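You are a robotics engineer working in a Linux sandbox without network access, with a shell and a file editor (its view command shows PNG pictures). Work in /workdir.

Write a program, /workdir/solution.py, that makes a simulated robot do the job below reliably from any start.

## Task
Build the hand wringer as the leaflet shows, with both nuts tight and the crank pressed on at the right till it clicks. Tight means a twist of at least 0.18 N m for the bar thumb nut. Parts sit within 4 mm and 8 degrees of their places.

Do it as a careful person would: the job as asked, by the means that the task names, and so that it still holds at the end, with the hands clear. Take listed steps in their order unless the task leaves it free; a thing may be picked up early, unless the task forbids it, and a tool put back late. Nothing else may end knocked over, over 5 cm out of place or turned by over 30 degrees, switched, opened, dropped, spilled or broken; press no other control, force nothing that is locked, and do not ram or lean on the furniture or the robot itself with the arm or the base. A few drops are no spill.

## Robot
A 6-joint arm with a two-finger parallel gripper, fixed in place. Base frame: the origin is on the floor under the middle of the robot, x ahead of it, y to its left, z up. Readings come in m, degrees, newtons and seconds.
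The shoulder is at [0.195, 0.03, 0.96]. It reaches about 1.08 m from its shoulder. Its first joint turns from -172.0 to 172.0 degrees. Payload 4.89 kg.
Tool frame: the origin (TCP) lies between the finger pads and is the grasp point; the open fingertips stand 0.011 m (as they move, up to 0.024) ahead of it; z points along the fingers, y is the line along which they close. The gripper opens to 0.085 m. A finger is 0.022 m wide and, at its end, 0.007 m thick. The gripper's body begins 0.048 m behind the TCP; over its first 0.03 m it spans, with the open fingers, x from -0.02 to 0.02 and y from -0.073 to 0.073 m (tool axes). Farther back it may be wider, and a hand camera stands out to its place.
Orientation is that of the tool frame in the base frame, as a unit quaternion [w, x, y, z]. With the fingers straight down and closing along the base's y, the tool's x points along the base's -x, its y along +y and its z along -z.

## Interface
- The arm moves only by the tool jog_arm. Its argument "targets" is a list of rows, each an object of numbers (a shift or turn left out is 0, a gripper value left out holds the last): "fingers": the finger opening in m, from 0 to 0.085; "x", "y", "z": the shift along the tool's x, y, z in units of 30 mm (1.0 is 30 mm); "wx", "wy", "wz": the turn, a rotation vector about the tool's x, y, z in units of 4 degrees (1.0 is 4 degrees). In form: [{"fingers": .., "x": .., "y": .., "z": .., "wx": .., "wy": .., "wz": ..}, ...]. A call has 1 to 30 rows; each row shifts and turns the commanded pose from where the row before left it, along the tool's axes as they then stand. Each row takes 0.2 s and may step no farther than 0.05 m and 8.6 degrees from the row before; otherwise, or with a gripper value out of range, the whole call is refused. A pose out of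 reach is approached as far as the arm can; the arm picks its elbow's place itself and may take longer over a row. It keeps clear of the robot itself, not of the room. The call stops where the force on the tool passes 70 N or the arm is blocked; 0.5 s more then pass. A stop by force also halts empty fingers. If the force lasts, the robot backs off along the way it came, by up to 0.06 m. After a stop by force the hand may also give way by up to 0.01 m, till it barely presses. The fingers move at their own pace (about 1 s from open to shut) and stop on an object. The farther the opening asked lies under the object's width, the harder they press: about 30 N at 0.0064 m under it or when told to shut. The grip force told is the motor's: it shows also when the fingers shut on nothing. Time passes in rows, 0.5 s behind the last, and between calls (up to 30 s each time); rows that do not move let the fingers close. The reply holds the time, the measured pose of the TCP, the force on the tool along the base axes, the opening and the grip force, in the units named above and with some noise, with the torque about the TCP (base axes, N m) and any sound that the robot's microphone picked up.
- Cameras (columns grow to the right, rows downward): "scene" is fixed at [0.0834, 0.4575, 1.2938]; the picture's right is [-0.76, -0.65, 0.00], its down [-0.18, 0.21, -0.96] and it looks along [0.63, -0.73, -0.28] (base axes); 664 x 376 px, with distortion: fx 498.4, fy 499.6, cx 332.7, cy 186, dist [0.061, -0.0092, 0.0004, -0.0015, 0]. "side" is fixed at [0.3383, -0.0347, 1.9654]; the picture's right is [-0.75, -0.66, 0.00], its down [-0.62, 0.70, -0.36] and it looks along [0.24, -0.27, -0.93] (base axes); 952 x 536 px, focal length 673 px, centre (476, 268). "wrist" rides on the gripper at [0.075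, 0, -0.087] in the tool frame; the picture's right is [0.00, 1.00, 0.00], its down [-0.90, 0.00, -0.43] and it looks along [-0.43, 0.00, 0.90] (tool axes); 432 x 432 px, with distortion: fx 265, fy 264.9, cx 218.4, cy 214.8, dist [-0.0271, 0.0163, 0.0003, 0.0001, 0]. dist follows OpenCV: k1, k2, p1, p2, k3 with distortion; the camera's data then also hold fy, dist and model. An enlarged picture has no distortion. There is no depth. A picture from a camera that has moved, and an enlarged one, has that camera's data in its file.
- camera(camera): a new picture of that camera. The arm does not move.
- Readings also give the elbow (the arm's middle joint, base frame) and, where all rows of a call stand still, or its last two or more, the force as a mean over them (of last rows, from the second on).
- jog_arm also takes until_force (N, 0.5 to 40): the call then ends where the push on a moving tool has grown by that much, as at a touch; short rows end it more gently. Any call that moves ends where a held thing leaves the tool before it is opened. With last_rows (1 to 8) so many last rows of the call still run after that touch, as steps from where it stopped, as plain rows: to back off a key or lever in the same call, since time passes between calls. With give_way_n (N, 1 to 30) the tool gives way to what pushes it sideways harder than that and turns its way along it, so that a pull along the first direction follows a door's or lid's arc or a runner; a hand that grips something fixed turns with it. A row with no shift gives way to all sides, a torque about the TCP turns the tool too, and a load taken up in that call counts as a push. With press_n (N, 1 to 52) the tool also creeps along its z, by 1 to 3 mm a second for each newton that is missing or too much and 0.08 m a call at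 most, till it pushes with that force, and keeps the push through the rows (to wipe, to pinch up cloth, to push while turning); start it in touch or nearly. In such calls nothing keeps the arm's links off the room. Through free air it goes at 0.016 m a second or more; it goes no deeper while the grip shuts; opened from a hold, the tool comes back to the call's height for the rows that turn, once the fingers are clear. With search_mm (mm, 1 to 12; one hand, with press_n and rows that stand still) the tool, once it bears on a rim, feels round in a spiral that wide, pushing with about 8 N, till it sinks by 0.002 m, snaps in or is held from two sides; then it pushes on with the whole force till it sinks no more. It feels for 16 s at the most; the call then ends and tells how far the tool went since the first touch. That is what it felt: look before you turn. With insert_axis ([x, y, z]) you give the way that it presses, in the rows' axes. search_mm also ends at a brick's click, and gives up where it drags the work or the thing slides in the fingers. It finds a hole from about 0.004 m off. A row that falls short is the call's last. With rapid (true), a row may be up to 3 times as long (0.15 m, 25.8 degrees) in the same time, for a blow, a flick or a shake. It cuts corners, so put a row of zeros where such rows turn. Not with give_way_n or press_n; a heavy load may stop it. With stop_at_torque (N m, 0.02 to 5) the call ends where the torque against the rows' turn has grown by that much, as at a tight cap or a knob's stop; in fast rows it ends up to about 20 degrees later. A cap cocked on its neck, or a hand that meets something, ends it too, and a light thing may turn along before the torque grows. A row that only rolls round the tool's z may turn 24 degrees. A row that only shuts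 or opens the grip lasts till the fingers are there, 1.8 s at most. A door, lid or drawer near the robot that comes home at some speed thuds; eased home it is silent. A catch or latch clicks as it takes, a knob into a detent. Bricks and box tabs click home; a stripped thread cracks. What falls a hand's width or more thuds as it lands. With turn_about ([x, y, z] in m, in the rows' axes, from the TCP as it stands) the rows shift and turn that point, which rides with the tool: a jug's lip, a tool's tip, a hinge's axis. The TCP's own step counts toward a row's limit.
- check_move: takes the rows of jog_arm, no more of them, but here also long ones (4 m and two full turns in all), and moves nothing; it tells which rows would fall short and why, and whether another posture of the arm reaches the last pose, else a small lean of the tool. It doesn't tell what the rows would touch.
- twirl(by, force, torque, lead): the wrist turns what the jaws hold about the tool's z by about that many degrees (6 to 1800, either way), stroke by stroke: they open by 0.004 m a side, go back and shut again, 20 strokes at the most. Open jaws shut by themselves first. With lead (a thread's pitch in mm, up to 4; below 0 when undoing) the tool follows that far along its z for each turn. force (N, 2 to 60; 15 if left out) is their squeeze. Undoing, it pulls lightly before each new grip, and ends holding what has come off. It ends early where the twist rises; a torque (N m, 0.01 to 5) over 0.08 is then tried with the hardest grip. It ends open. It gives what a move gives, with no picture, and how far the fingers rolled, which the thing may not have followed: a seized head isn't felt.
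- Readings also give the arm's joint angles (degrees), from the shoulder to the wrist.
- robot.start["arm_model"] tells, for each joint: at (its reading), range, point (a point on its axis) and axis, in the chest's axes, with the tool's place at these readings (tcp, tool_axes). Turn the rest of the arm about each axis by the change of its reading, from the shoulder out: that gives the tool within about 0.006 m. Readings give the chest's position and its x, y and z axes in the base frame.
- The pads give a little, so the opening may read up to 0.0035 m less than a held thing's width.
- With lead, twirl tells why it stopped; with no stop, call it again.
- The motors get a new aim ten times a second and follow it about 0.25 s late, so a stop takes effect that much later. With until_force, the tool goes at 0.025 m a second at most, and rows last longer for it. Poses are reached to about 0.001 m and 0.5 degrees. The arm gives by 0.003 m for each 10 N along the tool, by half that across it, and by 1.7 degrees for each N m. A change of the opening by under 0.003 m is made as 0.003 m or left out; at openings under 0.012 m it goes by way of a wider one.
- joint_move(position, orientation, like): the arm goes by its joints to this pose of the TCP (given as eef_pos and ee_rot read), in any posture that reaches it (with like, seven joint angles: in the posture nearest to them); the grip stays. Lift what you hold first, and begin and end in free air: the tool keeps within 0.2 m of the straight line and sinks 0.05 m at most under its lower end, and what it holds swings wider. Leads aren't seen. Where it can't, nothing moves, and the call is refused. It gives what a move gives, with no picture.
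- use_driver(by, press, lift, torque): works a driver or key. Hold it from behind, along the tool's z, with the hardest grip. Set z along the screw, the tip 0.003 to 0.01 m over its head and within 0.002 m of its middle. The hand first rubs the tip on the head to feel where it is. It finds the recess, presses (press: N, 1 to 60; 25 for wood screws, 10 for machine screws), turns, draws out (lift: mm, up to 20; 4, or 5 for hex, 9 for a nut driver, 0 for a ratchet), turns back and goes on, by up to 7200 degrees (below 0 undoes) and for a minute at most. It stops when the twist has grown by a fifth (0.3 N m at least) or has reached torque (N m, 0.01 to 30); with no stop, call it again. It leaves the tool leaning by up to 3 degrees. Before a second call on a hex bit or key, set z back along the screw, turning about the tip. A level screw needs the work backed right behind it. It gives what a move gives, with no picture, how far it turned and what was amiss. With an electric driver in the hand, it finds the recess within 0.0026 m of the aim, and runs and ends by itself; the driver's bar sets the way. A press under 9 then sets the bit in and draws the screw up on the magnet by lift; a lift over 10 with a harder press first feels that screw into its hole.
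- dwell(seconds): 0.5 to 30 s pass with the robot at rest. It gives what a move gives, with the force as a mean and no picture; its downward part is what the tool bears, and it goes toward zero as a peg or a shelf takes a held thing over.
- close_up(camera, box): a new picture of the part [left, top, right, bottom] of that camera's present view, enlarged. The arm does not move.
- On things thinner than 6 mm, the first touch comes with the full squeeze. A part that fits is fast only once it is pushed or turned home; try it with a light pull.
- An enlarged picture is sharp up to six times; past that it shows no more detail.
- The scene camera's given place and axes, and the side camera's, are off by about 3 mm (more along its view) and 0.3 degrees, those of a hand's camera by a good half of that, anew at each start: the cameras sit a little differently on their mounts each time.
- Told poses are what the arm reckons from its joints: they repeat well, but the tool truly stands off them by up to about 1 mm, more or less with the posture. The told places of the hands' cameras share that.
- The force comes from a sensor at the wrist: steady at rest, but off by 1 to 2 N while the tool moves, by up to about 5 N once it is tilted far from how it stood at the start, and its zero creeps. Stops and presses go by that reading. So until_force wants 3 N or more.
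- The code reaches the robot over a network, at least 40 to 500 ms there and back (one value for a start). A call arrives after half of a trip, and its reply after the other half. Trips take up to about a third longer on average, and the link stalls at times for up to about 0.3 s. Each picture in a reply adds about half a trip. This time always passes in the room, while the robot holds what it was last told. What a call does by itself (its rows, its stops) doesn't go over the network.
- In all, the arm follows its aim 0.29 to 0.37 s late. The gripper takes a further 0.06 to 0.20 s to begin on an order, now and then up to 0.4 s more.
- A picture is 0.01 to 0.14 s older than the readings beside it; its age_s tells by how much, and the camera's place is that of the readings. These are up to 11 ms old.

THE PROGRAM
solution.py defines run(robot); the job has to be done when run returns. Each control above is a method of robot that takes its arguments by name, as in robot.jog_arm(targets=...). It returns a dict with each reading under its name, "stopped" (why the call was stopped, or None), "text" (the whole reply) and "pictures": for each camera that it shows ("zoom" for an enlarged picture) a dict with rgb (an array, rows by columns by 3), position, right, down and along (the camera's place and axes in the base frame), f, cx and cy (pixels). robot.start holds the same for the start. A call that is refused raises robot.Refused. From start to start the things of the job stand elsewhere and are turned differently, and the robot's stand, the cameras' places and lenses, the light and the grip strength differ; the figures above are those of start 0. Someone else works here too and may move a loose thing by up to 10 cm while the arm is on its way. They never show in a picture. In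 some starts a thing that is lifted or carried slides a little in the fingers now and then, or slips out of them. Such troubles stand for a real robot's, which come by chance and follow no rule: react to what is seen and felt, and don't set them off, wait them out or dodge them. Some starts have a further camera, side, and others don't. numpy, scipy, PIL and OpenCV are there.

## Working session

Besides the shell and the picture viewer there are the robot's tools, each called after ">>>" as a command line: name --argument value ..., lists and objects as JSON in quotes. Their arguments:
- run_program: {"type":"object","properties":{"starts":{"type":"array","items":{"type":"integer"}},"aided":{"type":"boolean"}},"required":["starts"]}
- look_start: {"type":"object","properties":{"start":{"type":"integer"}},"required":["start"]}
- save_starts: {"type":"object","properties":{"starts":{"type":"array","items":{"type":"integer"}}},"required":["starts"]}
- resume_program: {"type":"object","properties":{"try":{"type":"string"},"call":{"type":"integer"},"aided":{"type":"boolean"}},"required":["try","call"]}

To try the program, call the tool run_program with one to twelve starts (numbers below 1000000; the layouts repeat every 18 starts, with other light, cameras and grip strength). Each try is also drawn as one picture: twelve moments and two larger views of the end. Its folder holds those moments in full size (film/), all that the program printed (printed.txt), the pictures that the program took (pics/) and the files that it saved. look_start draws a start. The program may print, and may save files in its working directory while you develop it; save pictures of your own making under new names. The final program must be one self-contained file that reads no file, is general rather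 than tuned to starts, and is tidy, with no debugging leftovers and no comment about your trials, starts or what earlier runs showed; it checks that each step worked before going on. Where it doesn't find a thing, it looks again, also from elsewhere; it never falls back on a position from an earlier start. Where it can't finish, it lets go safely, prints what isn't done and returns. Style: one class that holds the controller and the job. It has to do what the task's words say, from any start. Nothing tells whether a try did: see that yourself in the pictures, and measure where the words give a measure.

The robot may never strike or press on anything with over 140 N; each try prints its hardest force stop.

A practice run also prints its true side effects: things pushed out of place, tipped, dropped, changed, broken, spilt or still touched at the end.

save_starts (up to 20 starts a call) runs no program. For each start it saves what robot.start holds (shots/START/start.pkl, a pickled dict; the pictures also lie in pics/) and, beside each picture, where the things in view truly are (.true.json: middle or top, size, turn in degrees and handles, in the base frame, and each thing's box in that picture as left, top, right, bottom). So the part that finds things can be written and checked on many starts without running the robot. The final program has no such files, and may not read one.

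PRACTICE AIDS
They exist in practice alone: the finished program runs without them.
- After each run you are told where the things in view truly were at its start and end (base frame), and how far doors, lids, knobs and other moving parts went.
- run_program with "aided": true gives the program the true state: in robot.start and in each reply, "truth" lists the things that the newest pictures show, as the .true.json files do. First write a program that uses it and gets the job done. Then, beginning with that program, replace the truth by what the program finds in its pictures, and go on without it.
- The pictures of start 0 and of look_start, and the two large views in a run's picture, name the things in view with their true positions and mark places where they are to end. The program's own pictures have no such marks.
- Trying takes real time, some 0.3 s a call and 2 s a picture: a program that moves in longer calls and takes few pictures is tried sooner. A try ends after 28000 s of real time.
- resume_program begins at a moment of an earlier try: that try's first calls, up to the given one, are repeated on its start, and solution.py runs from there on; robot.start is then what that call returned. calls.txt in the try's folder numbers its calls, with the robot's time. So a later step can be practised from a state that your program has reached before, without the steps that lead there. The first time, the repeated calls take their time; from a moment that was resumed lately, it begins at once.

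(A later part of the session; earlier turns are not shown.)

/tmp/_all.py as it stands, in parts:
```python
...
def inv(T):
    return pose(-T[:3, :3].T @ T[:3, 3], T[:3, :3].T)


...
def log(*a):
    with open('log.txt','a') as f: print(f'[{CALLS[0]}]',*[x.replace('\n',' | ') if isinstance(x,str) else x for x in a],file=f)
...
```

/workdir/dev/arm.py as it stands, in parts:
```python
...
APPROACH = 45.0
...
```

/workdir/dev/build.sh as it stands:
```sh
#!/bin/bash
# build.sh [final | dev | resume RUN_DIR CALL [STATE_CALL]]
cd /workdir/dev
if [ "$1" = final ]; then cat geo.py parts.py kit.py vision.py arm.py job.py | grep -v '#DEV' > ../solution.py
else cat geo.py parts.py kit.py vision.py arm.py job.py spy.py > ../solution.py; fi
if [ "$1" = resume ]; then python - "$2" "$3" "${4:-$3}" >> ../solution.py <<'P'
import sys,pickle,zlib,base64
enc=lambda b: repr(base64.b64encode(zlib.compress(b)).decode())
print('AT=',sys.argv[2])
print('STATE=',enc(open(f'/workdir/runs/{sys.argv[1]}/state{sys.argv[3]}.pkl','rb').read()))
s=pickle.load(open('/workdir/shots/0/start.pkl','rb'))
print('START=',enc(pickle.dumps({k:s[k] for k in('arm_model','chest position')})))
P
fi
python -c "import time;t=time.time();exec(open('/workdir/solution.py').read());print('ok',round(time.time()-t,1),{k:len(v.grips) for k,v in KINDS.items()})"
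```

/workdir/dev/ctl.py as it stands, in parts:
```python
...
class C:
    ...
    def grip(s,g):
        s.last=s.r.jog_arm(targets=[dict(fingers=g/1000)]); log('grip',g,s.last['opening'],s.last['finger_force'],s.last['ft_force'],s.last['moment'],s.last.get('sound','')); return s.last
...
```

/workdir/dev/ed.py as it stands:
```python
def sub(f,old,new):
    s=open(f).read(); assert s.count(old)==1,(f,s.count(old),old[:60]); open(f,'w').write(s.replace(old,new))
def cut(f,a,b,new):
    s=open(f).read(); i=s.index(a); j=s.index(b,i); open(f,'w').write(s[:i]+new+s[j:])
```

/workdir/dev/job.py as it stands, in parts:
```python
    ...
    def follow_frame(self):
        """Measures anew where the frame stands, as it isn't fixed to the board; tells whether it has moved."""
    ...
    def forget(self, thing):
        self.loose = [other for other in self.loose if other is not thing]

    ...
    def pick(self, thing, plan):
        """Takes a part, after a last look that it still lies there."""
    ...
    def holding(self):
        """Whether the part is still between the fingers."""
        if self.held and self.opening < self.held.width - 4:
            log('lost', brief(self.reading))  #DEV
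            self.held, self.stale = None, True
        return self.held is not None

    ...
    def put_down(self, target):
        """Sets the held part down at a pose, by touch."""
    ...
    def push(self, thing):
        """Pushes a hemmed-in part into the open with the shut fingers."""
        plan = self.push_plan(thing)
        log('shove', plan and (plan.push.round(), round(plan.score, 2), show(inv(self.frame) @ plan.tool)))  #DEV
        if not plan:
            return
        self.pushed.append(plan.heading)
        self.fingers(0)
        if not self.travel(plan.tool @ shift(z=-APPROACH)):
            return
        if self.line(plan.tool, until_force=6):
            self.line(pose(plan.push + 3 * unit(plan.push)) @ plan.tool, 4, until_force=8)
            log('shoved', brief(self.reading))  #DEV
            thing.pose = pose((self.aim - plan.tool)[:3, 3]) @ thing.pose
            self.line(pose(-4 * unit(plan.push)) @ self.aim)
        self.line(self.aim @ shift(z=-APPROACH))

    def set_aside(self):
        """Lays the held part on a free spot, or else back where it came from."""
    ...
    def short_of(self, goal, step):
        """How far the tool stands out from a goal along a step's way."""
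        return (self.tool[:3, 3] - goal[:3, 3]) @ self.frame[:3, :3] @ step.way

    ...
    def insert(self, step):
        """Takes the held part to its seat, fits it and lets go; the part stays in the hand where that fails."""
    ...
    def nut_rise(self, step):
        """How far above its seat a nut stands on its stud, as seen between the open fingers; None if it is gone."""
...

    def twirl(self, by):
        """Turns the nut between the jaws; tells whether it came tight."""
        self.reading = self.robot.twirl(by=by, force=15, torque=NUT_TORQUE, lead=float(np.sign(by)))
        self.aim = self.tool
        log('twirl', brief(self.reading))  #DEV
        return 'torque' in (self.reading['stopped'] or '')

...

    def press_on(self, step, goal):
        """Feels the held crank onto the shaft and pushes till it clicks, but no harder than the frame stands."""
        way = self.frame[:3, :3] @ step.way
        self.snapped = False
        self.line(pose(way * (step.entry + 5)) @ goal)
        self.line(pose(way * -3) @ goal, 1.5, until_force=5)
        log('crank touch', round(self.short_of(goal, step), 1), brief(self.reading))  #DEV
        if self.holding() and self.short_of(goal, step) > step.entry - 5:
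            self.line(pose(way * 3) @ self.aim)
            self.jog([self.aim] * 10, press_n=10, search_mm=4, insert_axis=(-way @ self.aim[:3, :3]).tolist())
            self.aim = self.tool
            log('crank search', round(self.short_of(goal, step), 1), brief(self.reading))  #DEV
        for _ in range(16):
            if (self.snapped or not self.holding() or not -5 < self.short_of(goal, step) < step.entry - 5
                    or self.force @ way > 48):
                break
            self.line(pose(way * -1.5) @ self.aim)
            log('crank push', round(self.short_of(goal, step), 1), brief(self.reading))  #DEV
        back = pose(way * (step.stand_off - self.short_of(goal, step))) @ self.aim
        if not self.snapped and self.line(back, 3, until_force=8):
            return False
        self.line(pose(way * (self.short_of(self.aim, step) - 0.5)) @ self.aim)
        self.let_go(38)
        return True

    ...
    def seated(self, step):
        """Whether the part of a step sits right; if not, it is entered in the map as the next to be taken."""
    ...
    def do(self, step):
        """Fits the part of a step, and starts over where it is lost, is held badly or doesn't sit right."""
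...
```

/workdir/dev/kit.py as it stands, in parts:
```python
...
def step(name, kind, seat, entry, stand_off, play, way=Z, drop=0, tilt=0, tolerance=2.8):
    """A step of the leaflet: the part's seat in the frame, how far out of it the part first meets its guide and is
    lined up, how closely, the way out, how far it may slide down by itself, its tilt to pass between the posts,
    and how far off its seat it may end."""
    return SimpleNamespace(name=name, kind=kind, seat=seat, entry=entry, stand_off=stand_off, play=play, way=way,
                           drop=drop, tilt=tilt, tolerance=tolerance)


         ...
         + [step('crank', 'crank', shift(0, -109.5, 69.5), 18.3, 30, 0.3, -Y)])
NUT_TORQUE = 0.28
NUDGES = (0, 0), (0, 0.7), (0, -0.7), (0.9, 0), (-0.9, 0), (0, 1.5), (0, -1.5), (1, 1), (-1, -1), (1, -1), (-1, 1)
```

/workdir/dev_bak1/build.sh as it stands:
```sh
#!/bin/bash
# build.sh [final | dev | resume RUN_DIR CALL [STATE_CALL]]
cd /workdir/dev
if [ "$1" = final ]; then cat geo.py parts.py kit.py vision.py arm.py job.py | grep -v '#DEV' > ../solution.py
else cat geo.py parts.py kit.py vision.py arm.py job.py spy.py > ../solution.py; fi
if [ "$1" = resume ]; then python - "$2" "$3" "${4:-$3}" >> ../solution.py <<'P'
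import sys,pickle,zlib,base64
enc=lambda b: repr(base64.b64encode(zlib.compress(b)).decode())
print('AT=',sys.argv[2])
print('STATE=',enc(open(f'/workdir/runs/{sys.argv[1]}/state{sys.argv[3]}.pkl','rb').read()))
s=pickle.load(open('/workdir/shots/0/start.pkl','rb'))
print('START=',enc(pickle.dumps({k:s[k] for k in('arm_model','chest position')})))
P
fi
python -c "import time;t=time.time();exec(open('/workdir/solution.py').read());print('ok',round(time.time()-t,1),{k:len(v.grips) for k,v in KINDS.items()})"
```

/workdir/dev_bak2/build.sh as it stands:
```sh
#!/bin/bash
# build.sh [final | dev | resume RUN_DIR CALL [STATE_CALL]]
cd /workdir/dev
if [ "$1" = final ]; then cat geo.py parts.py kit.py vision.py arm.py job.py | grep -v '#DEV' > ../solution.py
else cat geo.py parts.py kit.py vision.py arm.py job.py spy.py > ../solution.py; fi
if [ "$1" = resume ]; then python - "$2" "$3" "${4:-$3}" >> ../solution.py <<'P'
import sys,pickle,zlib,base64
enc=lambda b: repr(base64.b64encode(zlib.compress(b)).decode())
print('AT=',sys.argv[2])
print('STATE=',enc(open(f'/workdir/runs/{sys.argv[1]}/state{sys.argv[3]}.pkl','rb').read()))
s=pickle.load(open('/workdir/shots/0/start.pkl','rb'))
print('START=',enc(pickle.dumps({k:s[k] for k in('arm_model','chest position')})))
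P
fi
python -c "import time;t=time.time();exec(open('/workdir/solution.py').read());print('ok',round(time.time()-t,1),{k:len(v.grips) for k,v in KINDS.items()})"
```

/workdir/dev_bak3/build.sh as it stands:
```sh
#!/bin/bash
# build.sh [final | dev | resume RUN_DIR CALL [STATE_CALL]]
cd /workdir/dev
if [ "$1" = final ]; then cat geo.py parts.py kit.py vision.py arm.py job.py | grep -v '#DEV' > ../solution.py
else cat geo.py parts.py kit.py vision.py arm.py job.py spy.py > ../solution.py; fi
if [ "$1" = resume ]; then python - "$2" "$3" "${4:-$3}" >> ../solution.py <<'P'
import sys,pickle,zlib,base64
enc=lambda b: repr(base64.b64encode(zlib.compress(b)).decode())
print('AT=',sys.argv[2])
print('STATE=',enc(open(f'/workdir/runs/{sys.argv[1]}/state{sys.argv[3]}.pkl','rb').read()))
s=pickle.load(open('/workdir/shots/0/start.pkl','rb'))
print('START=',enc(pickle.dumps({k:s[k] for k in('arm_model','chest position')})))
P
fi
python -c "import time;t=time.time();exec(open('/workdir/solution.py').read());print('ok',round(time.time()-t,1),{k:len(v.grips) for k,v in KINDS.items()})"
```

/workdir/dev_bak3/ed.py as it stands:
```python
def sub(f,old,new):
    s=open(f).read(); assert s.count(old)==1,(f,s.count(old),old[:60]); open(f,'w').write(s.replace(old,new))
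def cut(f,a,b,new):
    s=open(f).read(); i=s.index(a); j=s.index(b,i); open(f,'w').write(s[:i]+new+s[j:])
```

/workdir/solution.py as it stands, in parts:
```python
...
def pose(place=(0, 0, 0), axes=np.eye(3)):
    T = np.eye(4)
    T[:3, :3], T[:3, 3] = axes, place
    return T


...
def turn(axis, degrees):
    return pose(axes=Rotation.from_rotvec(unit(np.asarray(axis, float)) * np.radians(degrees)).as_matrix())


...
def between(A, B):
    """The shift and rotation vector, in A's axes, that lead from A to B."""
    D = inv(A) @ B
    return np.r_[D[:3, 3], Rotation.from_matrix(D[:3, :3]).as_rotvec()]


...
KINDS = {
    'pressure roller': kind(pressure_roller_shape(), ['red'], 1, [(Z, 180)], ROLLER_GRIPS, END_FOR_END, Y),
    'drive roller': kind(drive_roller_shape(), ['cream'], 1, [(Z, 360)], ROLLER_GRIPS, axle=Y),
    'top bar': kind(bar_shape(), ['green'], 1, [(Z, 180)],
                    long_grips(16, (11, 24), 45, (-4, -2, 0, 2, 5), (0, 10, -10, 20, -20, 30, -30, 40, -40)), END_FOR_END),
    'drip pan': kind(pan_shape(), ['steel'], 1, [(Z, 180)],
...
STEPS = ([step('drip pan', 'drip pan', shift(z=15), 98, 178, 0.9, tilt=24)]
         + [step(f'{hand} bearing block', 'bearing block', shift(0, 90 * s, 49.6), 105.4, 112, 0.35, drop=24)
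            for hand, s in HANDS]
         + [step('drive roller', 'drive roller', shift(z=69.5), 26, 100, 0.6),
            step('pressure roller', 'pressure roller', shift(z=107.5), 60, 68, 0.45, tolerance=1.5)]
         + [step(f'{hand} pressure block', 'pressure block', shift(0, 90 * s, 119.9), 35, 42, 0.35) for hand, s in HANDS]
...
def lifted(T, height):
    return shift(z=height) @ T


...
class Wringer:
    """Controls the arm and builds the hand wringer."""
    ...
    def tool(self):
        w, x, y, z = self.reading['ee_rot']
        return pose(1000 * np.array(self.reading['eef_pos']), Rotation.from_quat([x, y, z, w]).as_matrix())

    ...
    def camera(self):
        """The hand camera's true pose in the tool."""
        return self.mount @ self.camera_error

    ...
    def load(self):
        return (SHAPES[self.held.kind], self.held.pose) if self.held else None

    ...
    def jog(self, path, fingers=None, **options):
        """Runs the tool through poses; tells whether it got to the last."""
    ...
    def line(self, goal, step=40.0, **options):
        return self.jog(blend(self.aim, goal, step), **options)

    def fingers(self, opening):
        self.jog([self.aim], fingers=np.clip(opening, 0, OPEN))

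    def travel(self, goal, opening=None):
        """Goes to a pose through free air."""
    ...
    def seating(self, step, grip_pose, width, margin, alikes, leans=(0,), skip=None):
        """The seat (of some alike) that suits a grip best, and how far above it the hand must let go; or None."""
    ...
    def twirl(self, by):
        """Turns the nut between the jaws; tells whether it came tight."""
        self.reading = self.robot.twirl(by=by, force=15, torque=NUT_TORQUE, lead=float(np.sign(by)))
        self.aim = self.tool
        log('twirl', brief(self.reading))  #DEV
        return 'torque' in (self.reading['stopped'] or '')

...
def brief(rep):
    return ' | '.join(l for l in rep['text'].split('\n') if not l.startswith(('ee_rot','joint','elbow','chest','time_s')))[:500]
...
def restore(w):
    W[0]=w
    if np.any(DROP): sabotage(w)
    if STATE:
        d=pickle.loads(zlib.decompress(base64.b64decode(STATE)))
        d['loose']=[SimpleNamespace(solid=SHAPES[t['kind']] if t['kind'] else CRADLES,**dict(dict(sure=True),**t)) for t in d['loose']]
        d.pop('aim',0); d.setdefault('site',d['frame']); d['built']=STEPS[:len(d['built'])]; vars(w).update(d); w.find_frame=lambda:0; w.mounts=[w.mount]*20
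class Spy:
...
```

```bash
cd /workdir/dev; export OMP_NUM_THREADS=1; ./build.sh resume 023_start57 688 465; cat >> ../solution.py <<'E'
def run(robot):
    robot=Spy(robot); w=Wringer(robot); restore(w); w.built=STEPS[:]; w.loose=[]
    g=[g for g in KINDS['thumb nut'].grips if g.seats and abs(g.pose[2,3]-19.9)<.3][0]
    def mz(n=12):
        m=[robot.dwell(seconds=0.5)['moment'][2] for _ in range(n)]; return np.mean(m),np.std(m)
    for st in STEPS[8:10]:
        w.built=[s for s in STEPS if s is not st]
        s=w.seating(st,g.pose,26,0,KINDS[st.kind].alike); tool=lifted(s.seat@g.pose,1.5)
        w.travel(lifted(tool,40),38); w.line(tool,until_force=8); z0,sd=mz(); w.fingers(0); T0=w.tool
        out=[f'{st.name}: free {z0:.3f} sd {sd:.3f}; gripped {mz()[0]-z0:.2f};']
        for i in range(7):
            w.jog([w.aim@turn(Z,1.0)]); m=mz(8)[0]-z0
            out.append(f'{np.degrees(between(T0,w.tool)[5]):.1f}deg {m:.2f};')
            if m>0.33: break
        print(*out)
        w.fingers(38); w.line(lifted(w.aim,40))
E
```

```text
ok 1.8 {'pressure roller': 260, 'drive roller': 260, 'top bar': 756, 'drip pan': 616, 'crank': 5536, 'pressure block': 3772, 'bearing block': 3764, 'thumb nut': 3960}
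```

>>> resume_program --try "runs/023_start57" --call 688

```text
start 57: the program ran to its end; ended at 1687 s after 186 calls; force stops 0; side effects: none; picture: runs/026_start57/film.png
truly, at the start (base frame, m): drip pan middle [0.452, -0.313, 0.901], turned 102.0 degrees; bearing block middle [0.41, -0.177, 0.905], turned -73.0 degrees; pressure block middle [0.58, -0.09, 0.909], turned -95.0 degrees; bearing block middle [0.488, -0.11, 0.905], turned -80.0 degrees; pressure block middle [0.65, -0.09, 0.909], turned -5.0 degrees; drive roller middle [0.54, 0.07, 0.915], turned -90.0 degrees; pressure roller middle [0.54, -0.01, 0.915], turned -90.0 degrees; top bar middle [0.493, -0.686, 0.904], turned -26.0 degrees; bar thumb nut middle [0.472, -0.542, 0.899], turned -89.0 degrees; bar thumb nut middle [0.63, -0.567, 0.899], turned 88.0 degrees; wringer crank middle [0.438, -0.46, 0.903], turned 53.0 degrees; wringer frame middle [0.6, -0.25, 0.98], turned -90.0 degrees; hand wringer work board middle [0.54, -0.28, 0.896], turned -90.0 degrees
truly, at the end (base frame, m): drip pan middle [0.6, -0.25, 0.916], turned -90.0 degrees; bearing block middle [0.601, -0.159, 0.955], turned -90.0 degrees; pressure block middle [0.6, -0.16, 1.028], turned 90.0 degrees; drive roller middle [0.601, -0.26, 0.962], turned 180.0 degrees; pressure roller middle [0.599, -0.249, 0.999], turned 180.0 degrees; top bar middle [0.6, -0.25, 1.06], turned -90.0 degrees; bar thumb nut middle [0.577, -0.16, 1.065], turned -19.0 degrees; bar thumb nut middle [0.623, -0.34, 1.065], turned 127.0 degrees; wringer crank middle [0.603, -0.402, 0.926], turned -12.0 degrees; wringer frame middle [0.6, -0.25, 0.98], turned -90.0 degrees; hand wringer work board middle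 [0.54, -0.28, 0.896], turned -90.0 degrees; hand wringer leaflet middle [0.8, -0.07, 1.013], turned -90.0 degrees; counter zero key middle [0.942, -0.488, 0.913], slid to -0.0 (shut 0.0, open 0.003); ink pad middle [0.978, -0.288, 0.888], turned -90.0 degrees; token counter switch middle [0.935, -0.523, 0.909], turned to -0.0 degrees (shut 0.0, open 40.0); token counter weighing pan middle [1.02, -0.47, 0.965], slid to 0.0 (shut -0.002, open 0.024)
truly, parts that move: counter zero key slides from 0 (shut) to 3 (open) mm: -0 at the start, -0 to -0 on the way, -0 at the end; token counter switch turns from 0 (shut) to 40 (open) degrees: -0 at the start, -0 to -0 on the way, -0 at the end; token counter weighing pan slides from -2 (shut) to 24 (open) mm: 0 at the start, 0 to 0 on the way, 0 at the end
left thumb nut: free -0.033 sd 0.004; gripped -0.01; 0.5deg 0.06; 1.6deg 0.09; 2.3deg 0.11; 3.2deg 0.13; 4.3deg 0.15; 5.1deg 0.12; 6.2deg 0.11;
right thumb nut: free -0.025 sd 0.005; gripped -0.05; 0.7deg -0.03; 1.8deg -0.06; 2.6deg -0.10; 3.7deg -0.08; 4.9deg -0.08; 5.7deg -0.09; 6.6deg -0.03;
```

```bash
cd /workdir/dev; export OMP_NUM_THREADS=1; grep -h "twirl" ../runs/023_start57/log.txt | sed -E 's/eef_pos.*finger_force: [0-9.]+//' | cut -c1-260; python -c "
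import json,glob
j=json.load(open(sorted(glob.glob('../shots/0/pics/*side.true.json')+glob.glob('../shots/0/*side.true.json'))[0])); print(type(j)); print([t for t in (j if isinstance(j,list) else j.get('things',j)) if 'nut' in str(t)][:1])"
./build.sh resume 023_start57 688 465; cat >> ../solution.py <<'E'
def run(robot):
    real=robot; robot=Spy(robot); w=Wringer(robot); restore(w); w.built=STEPS[:]; w.loose=[]
    g=[g for g in KINDS['thumb nut'].grips if g.seats and abs(g.pose[2,3]-19.9)<.3][0]
    def nut(p):
        tr=real.camera(camera='wrist')['truth']; tr=[t for t in tr if 'nut' in str(t)]
        return [{k:v for k,v in t.items() if 'turn' in k} for t in tr if abs(t['middle'][1]*1000-p[1])<20] or str(tr)[:300]
    for st,ts in zip(STEPS[8:10],((0.12,0.18,0.24,0.28,0.34,0.4,0.5,0.6,0.8),(0.28,0.28,0.36,0.36,0.45,0.6))):
        w.built=[s for s in STEPS if s is not st]
        s=w.seating(st,g.pose,26,0,KINDS[st.kind].alike); tool=lifted(s.seat@g.pose,1.5)
        w.travel(lifted(tool,40),38); w.line(tool,until_force=8); print(st.name,nut(tool[:3,3]))
        for t in ts:
            w.reading=r=real.twirl(by=90,force=15,torque=t,lead=1.); w.aim=w.tool
            print(t,nut(tool[:3,3]),brief(r).split('finger_force')[1][6:150])
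        w.fingers(38); w.line(lifted(w.aim,40))
E
```

```text
[412] twirl  | fingers rolled: 700.0 | strokes: 6
[415] twirl  | fingers rolled: 1000.0 | strokes: 7
[418] !! twirl  | fingers rolled: 554.0 | strokes: 5 | stopped: the twist at the wrist rose to the torque asked for
[418] twirl  | fingers rolled: 554.0 | strokes: 5 | stopped: the twist at the wrist rose to the torque asked for
[451] twirl  | fingers rolled: 700.0 | strokes: 5
[454] twirl  | fingers rolled: 900.0 | strokes: 6
[457] !! twirl  | fingers rolled: 484.0 | strokes: 5 | stopped: the twist at the wrist rose to the torque asked for
[457] twirl  | fingers rolled: 484.0 | strokes: 5 | stopped: the twist at the wrist rose to the torque asked for
<class 'dict'>
[{'name': 'bar thumb nut', 'centre': [0.555, -0.602, 0.899], 'size': [0.025, 0.025, 0.014], 'yaw': -109.0, 'tilt': 0, 'foot_top_z': [0.892, 0.906], 'box': [586, 178, 602, 194]}]
ok 1.6 {'pressure roller': 260, 'drive roller': 260, 'top bar': 756, 'drip pan': 616, 'crank': 5536, 'pressure block': 3772, 'bearing block': 3764, 'thumb nut': 3960}
```

>>> resume_program --try "runs/023_start57" --call 688 --aided true

```text
start 57: the program crashed; ended at 1469 s after 5 calls; force stops 0; side effects: none; picture: runs/027_start57/film.png
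truly, at the start (base frame, m): drip pan middle [0.452, -0.313, 0.901], turned 102.0 degrees; bearing block middle [0.41, -0.177, 0.905], turned -73.0 degrees; pressure block middle [0.58, -0.09, 0.909], turned -95.0 degrees; bearing block middle [0.488, -0.11, 0.905], turned -80.0 degrees; pressure block middle [0.65, -0.09, 0.909], turned -5.0 degrees; drive roller middle [0.54, 0.07, 0.915], turned -90.0 degrees; pressure roller middle [0.54, -0.01, 0.915], turned -90.0 degrees; top bar middle [0.493, -0.686, 0.904], turned -26.0 degrees; bar thumb nut middle [0.472, -0.542, 0.899], turned -89.0 degrees; bar thumb nut middle [0.63, -0.567, 0.899], turned 88.0 degrees; wringer crank middle [0.438, -0.46, 0.903], turned 53.0 degrees; wringer frame middle [0.6, -0.25, 0.98], turned -90.0 degrees; hand wringer work board middle [0.54, -0.28, 0.896], turned -90.0 degrees
truly, at the end (base frame, m): drip pan middle [0.6, -0.25, 0.916], turned -90.0 degrees; bearing block middle [0.6, -0.159, 0.955], turned -90.0 degrees; pressure block middle [0.6, -0.34, 1.029], turned -90.0 degrees; bearing block middle [0.6, -0.339, 0.955], turned -90.0 degrees; pressure block middle [0.6, -0.16, 1.028], turned 90.0 degrees; drive roller middle [0.601, -0.26, 0.962], turned 180.0 degrees; pressure roller middle [0.599, -0.249, 0.999], turned 180.0 degrees; top bar middle [0.6, -0.25, 1.06], turned -90.0 degrees; bar thumb nut middle [0.577, -0.16, 1.065], turned -15.0 degrees; wringer crank middle [0.603, -0.401, 0.926], turned 8.0 degrees; wringer frame middle [0.6, -0.25, 0.98], turned -90.0 degrees; hand wringer work board middle [0.54, -0.28, 0.896], turned -90.0 degrees; hand wringer leaflet middle [0.8, -0.07, 1.013], turned -90.0 degrees
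Traceback (most recent call last):
  File "solution.py", line 1959, in run
    w.travel(lifted(tool,40),38); w.line(tool,until_force=8); print(st.name,nut(tool[:3,3]))
                                                                            ~~~^^^^^^^^^^^^
  File "solution.py", line 1955, in nut
    return [{k:v for k,v in t.items() if 'turn' in k} for t in tr if abs(t['middle'][1]*1000-p[1])<20] or str(tr)[:300]
                                                                         ~^^^^^^^^^^
KeyError: 'middle'
```

```bash
cd /workdir; sed -i "s/return \[{k:v for k,v in t.items() if 'turn' in k} for t in tr if abs(t\['middle'\]/return [t['yaw'] for t in tr if abs(t['centre']/" solution.py; grep -n "t\['yaw'\]" solution.py | cut -c1-160
```

```text
1955:        return [t['yaw'] for t in tr if abs(t['centre'][1]*1000-p[1])<20] or str(tr)[:300]
```

>>> resume_program --try "runs/023_start57" --call 688 --aided true

```text
start 57: the program ran to its end; ended at 1710 s after 42 calls; force stops 0; side effects: none; picture: runs/028_start57/film.png
truly, at the start (base frame, m): drip pan middle [0.452, -0.313, 0.901], turned 102.0 degrees; bearing block middle [0.41, -0.177, 0.905], turned -73.0 degrees; pressure block middle [0.58, -0.09, 0.909], turned -95.0 degrees; bearing block middle [0.488, -0.11, 0.905], turned -80.0 degrees; pressure block middle [0.65, -0.09, 0.909], turned -5.0 degrees; drive roller middle [0.54, 0.07, 0.915], turned -90.0 degrees; pressure roller middle [0.54, -0.01, 0.915], turned -90.0 degrees; top bar middle [0.493, -0.686, 0.904], turned -26.0 degrees; bar thumb nut middle [0.472, -0.542, 0.899], turned -89.0 degrees; bar thumb nut middle [0.63, -0.567, 0.899], turned 88.0 degrees; wringer crank middle [0.438, -0.46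, 0.903], turned 53.0 degrees; wringer frame middle [0.6, -0.25, 0.98], turned -90.0 degrees; hand wringer work board middle [0.54, -0.28, 0.896], turned -90.0 degrees
truly, at the end (base frame, m): drip pan middle [0.6, -0.25, 0.916], turned -90.0 degrees; bearing block middle [0.601, -0.159, 0.955], turned -90.0 degrees; bearing block middle [0.6, -0.339, 0.955], turned -90.0 degrees; pressure block middle [0.6, -0.16, 1.028], turned 90.0 degrees; drive roller middle [0.601, -0.26, 0.962], turned 180.0 degrees; pressure roller middle [0.599, -0.249, 0.999], turned 180.0 degrees; top bar middle [0.6, -0.25, 1.06], turned -90.0 degrees; bar thumb nut middle [0.577, -0.16, 1.065], turned -23.0 degrees; bar thumb nut middle [0.623, -0.34, 1.065], turned 113.0 degrees; wringer crank middle [0.603, -0.402, 0.926], turned -11.0 degrees; wringer frame middle [0.6, -0.25, 0.98], turned -90.0 degrees; hand wringer work board middle [0.54, -0.28, 0.896], turned -90.0 degrees; hand wringer leaflet middle [0.8, -0.07, 1.013], turned -90.0 degrees
truly, parts that move: counter zero key slides from 0 (shut) to 3 (open) mm: -0 at the start, -0 to -0 on the way, -0 at the end; token counter switch turns from 0 (shut) to 40 (open) degrees: -0 at the start, -0 to -0 on the way, -0 at the end; token counter weighing pan slides from -2 (shut) to 24 (open) mm: 0 at the start, 0 to 0 on the way, 0 at the end
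left thumb nut [-15.0]
0.12 [-17.0] | fingers rolled: 0.0 | strokes: 2 | stopped: the twist at the wrist rose to the torque asked for
0.18 [-17.0] | fingers rolled: 0.0 | strokes: 2 | stopped: the twist at the wrist rose to the torque asked for
0.24 [-18.0] | fingers rolled: 0.0 | strokes: 2 | stopped: the twist at the wrist rose to the torque asked for
0.28 [-19.0] | fingers rolled: 0.0 | strokes: 2 | stopped: the twist at the wrist rose to the torque asked for
0.34 [-19.0] | fingers rolled: 0.0 | strokes: 2 | stopped: the twist at the wrist rose to the torque asked for
0.4 [-21.0] | fingers rolled: 90.0 | strokes: 2
0.5 [-22.0] | fingers rolled: 90.0 | strokes: 2
0.6 [-23.0] | fingers rolled: 90.0 | strokes: 2
0.8 [-23.0] | fingers rolled: 90.0 | strokes: 2
right thumb nut [124.0]
0.28 [120.0] | fingers rolled: 5.0 | strokes: 2 | stopped: the twist at the wrist rose to the torque asked for
0.28 [118.0] | fingers rolled: 0.0 | strokes: 2 | stopped: the twist at the wrist rose to the torque asked for
0.36 [117.0] | fingers rolled: 90.0 | strokes: 2
0.36 [116.0] | fingers rolled: 0.0 | strokes: 2 | stopped: the twist at the wrist rose to the torque asked for
0.45 [115.0] | fingers rolled: 75.0 | strokes: 3 | stopped: the twist at the wrist rose to the torque asked for
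0.6 [113.0] | fingers rolled: 90.0 | strokes: 2
```

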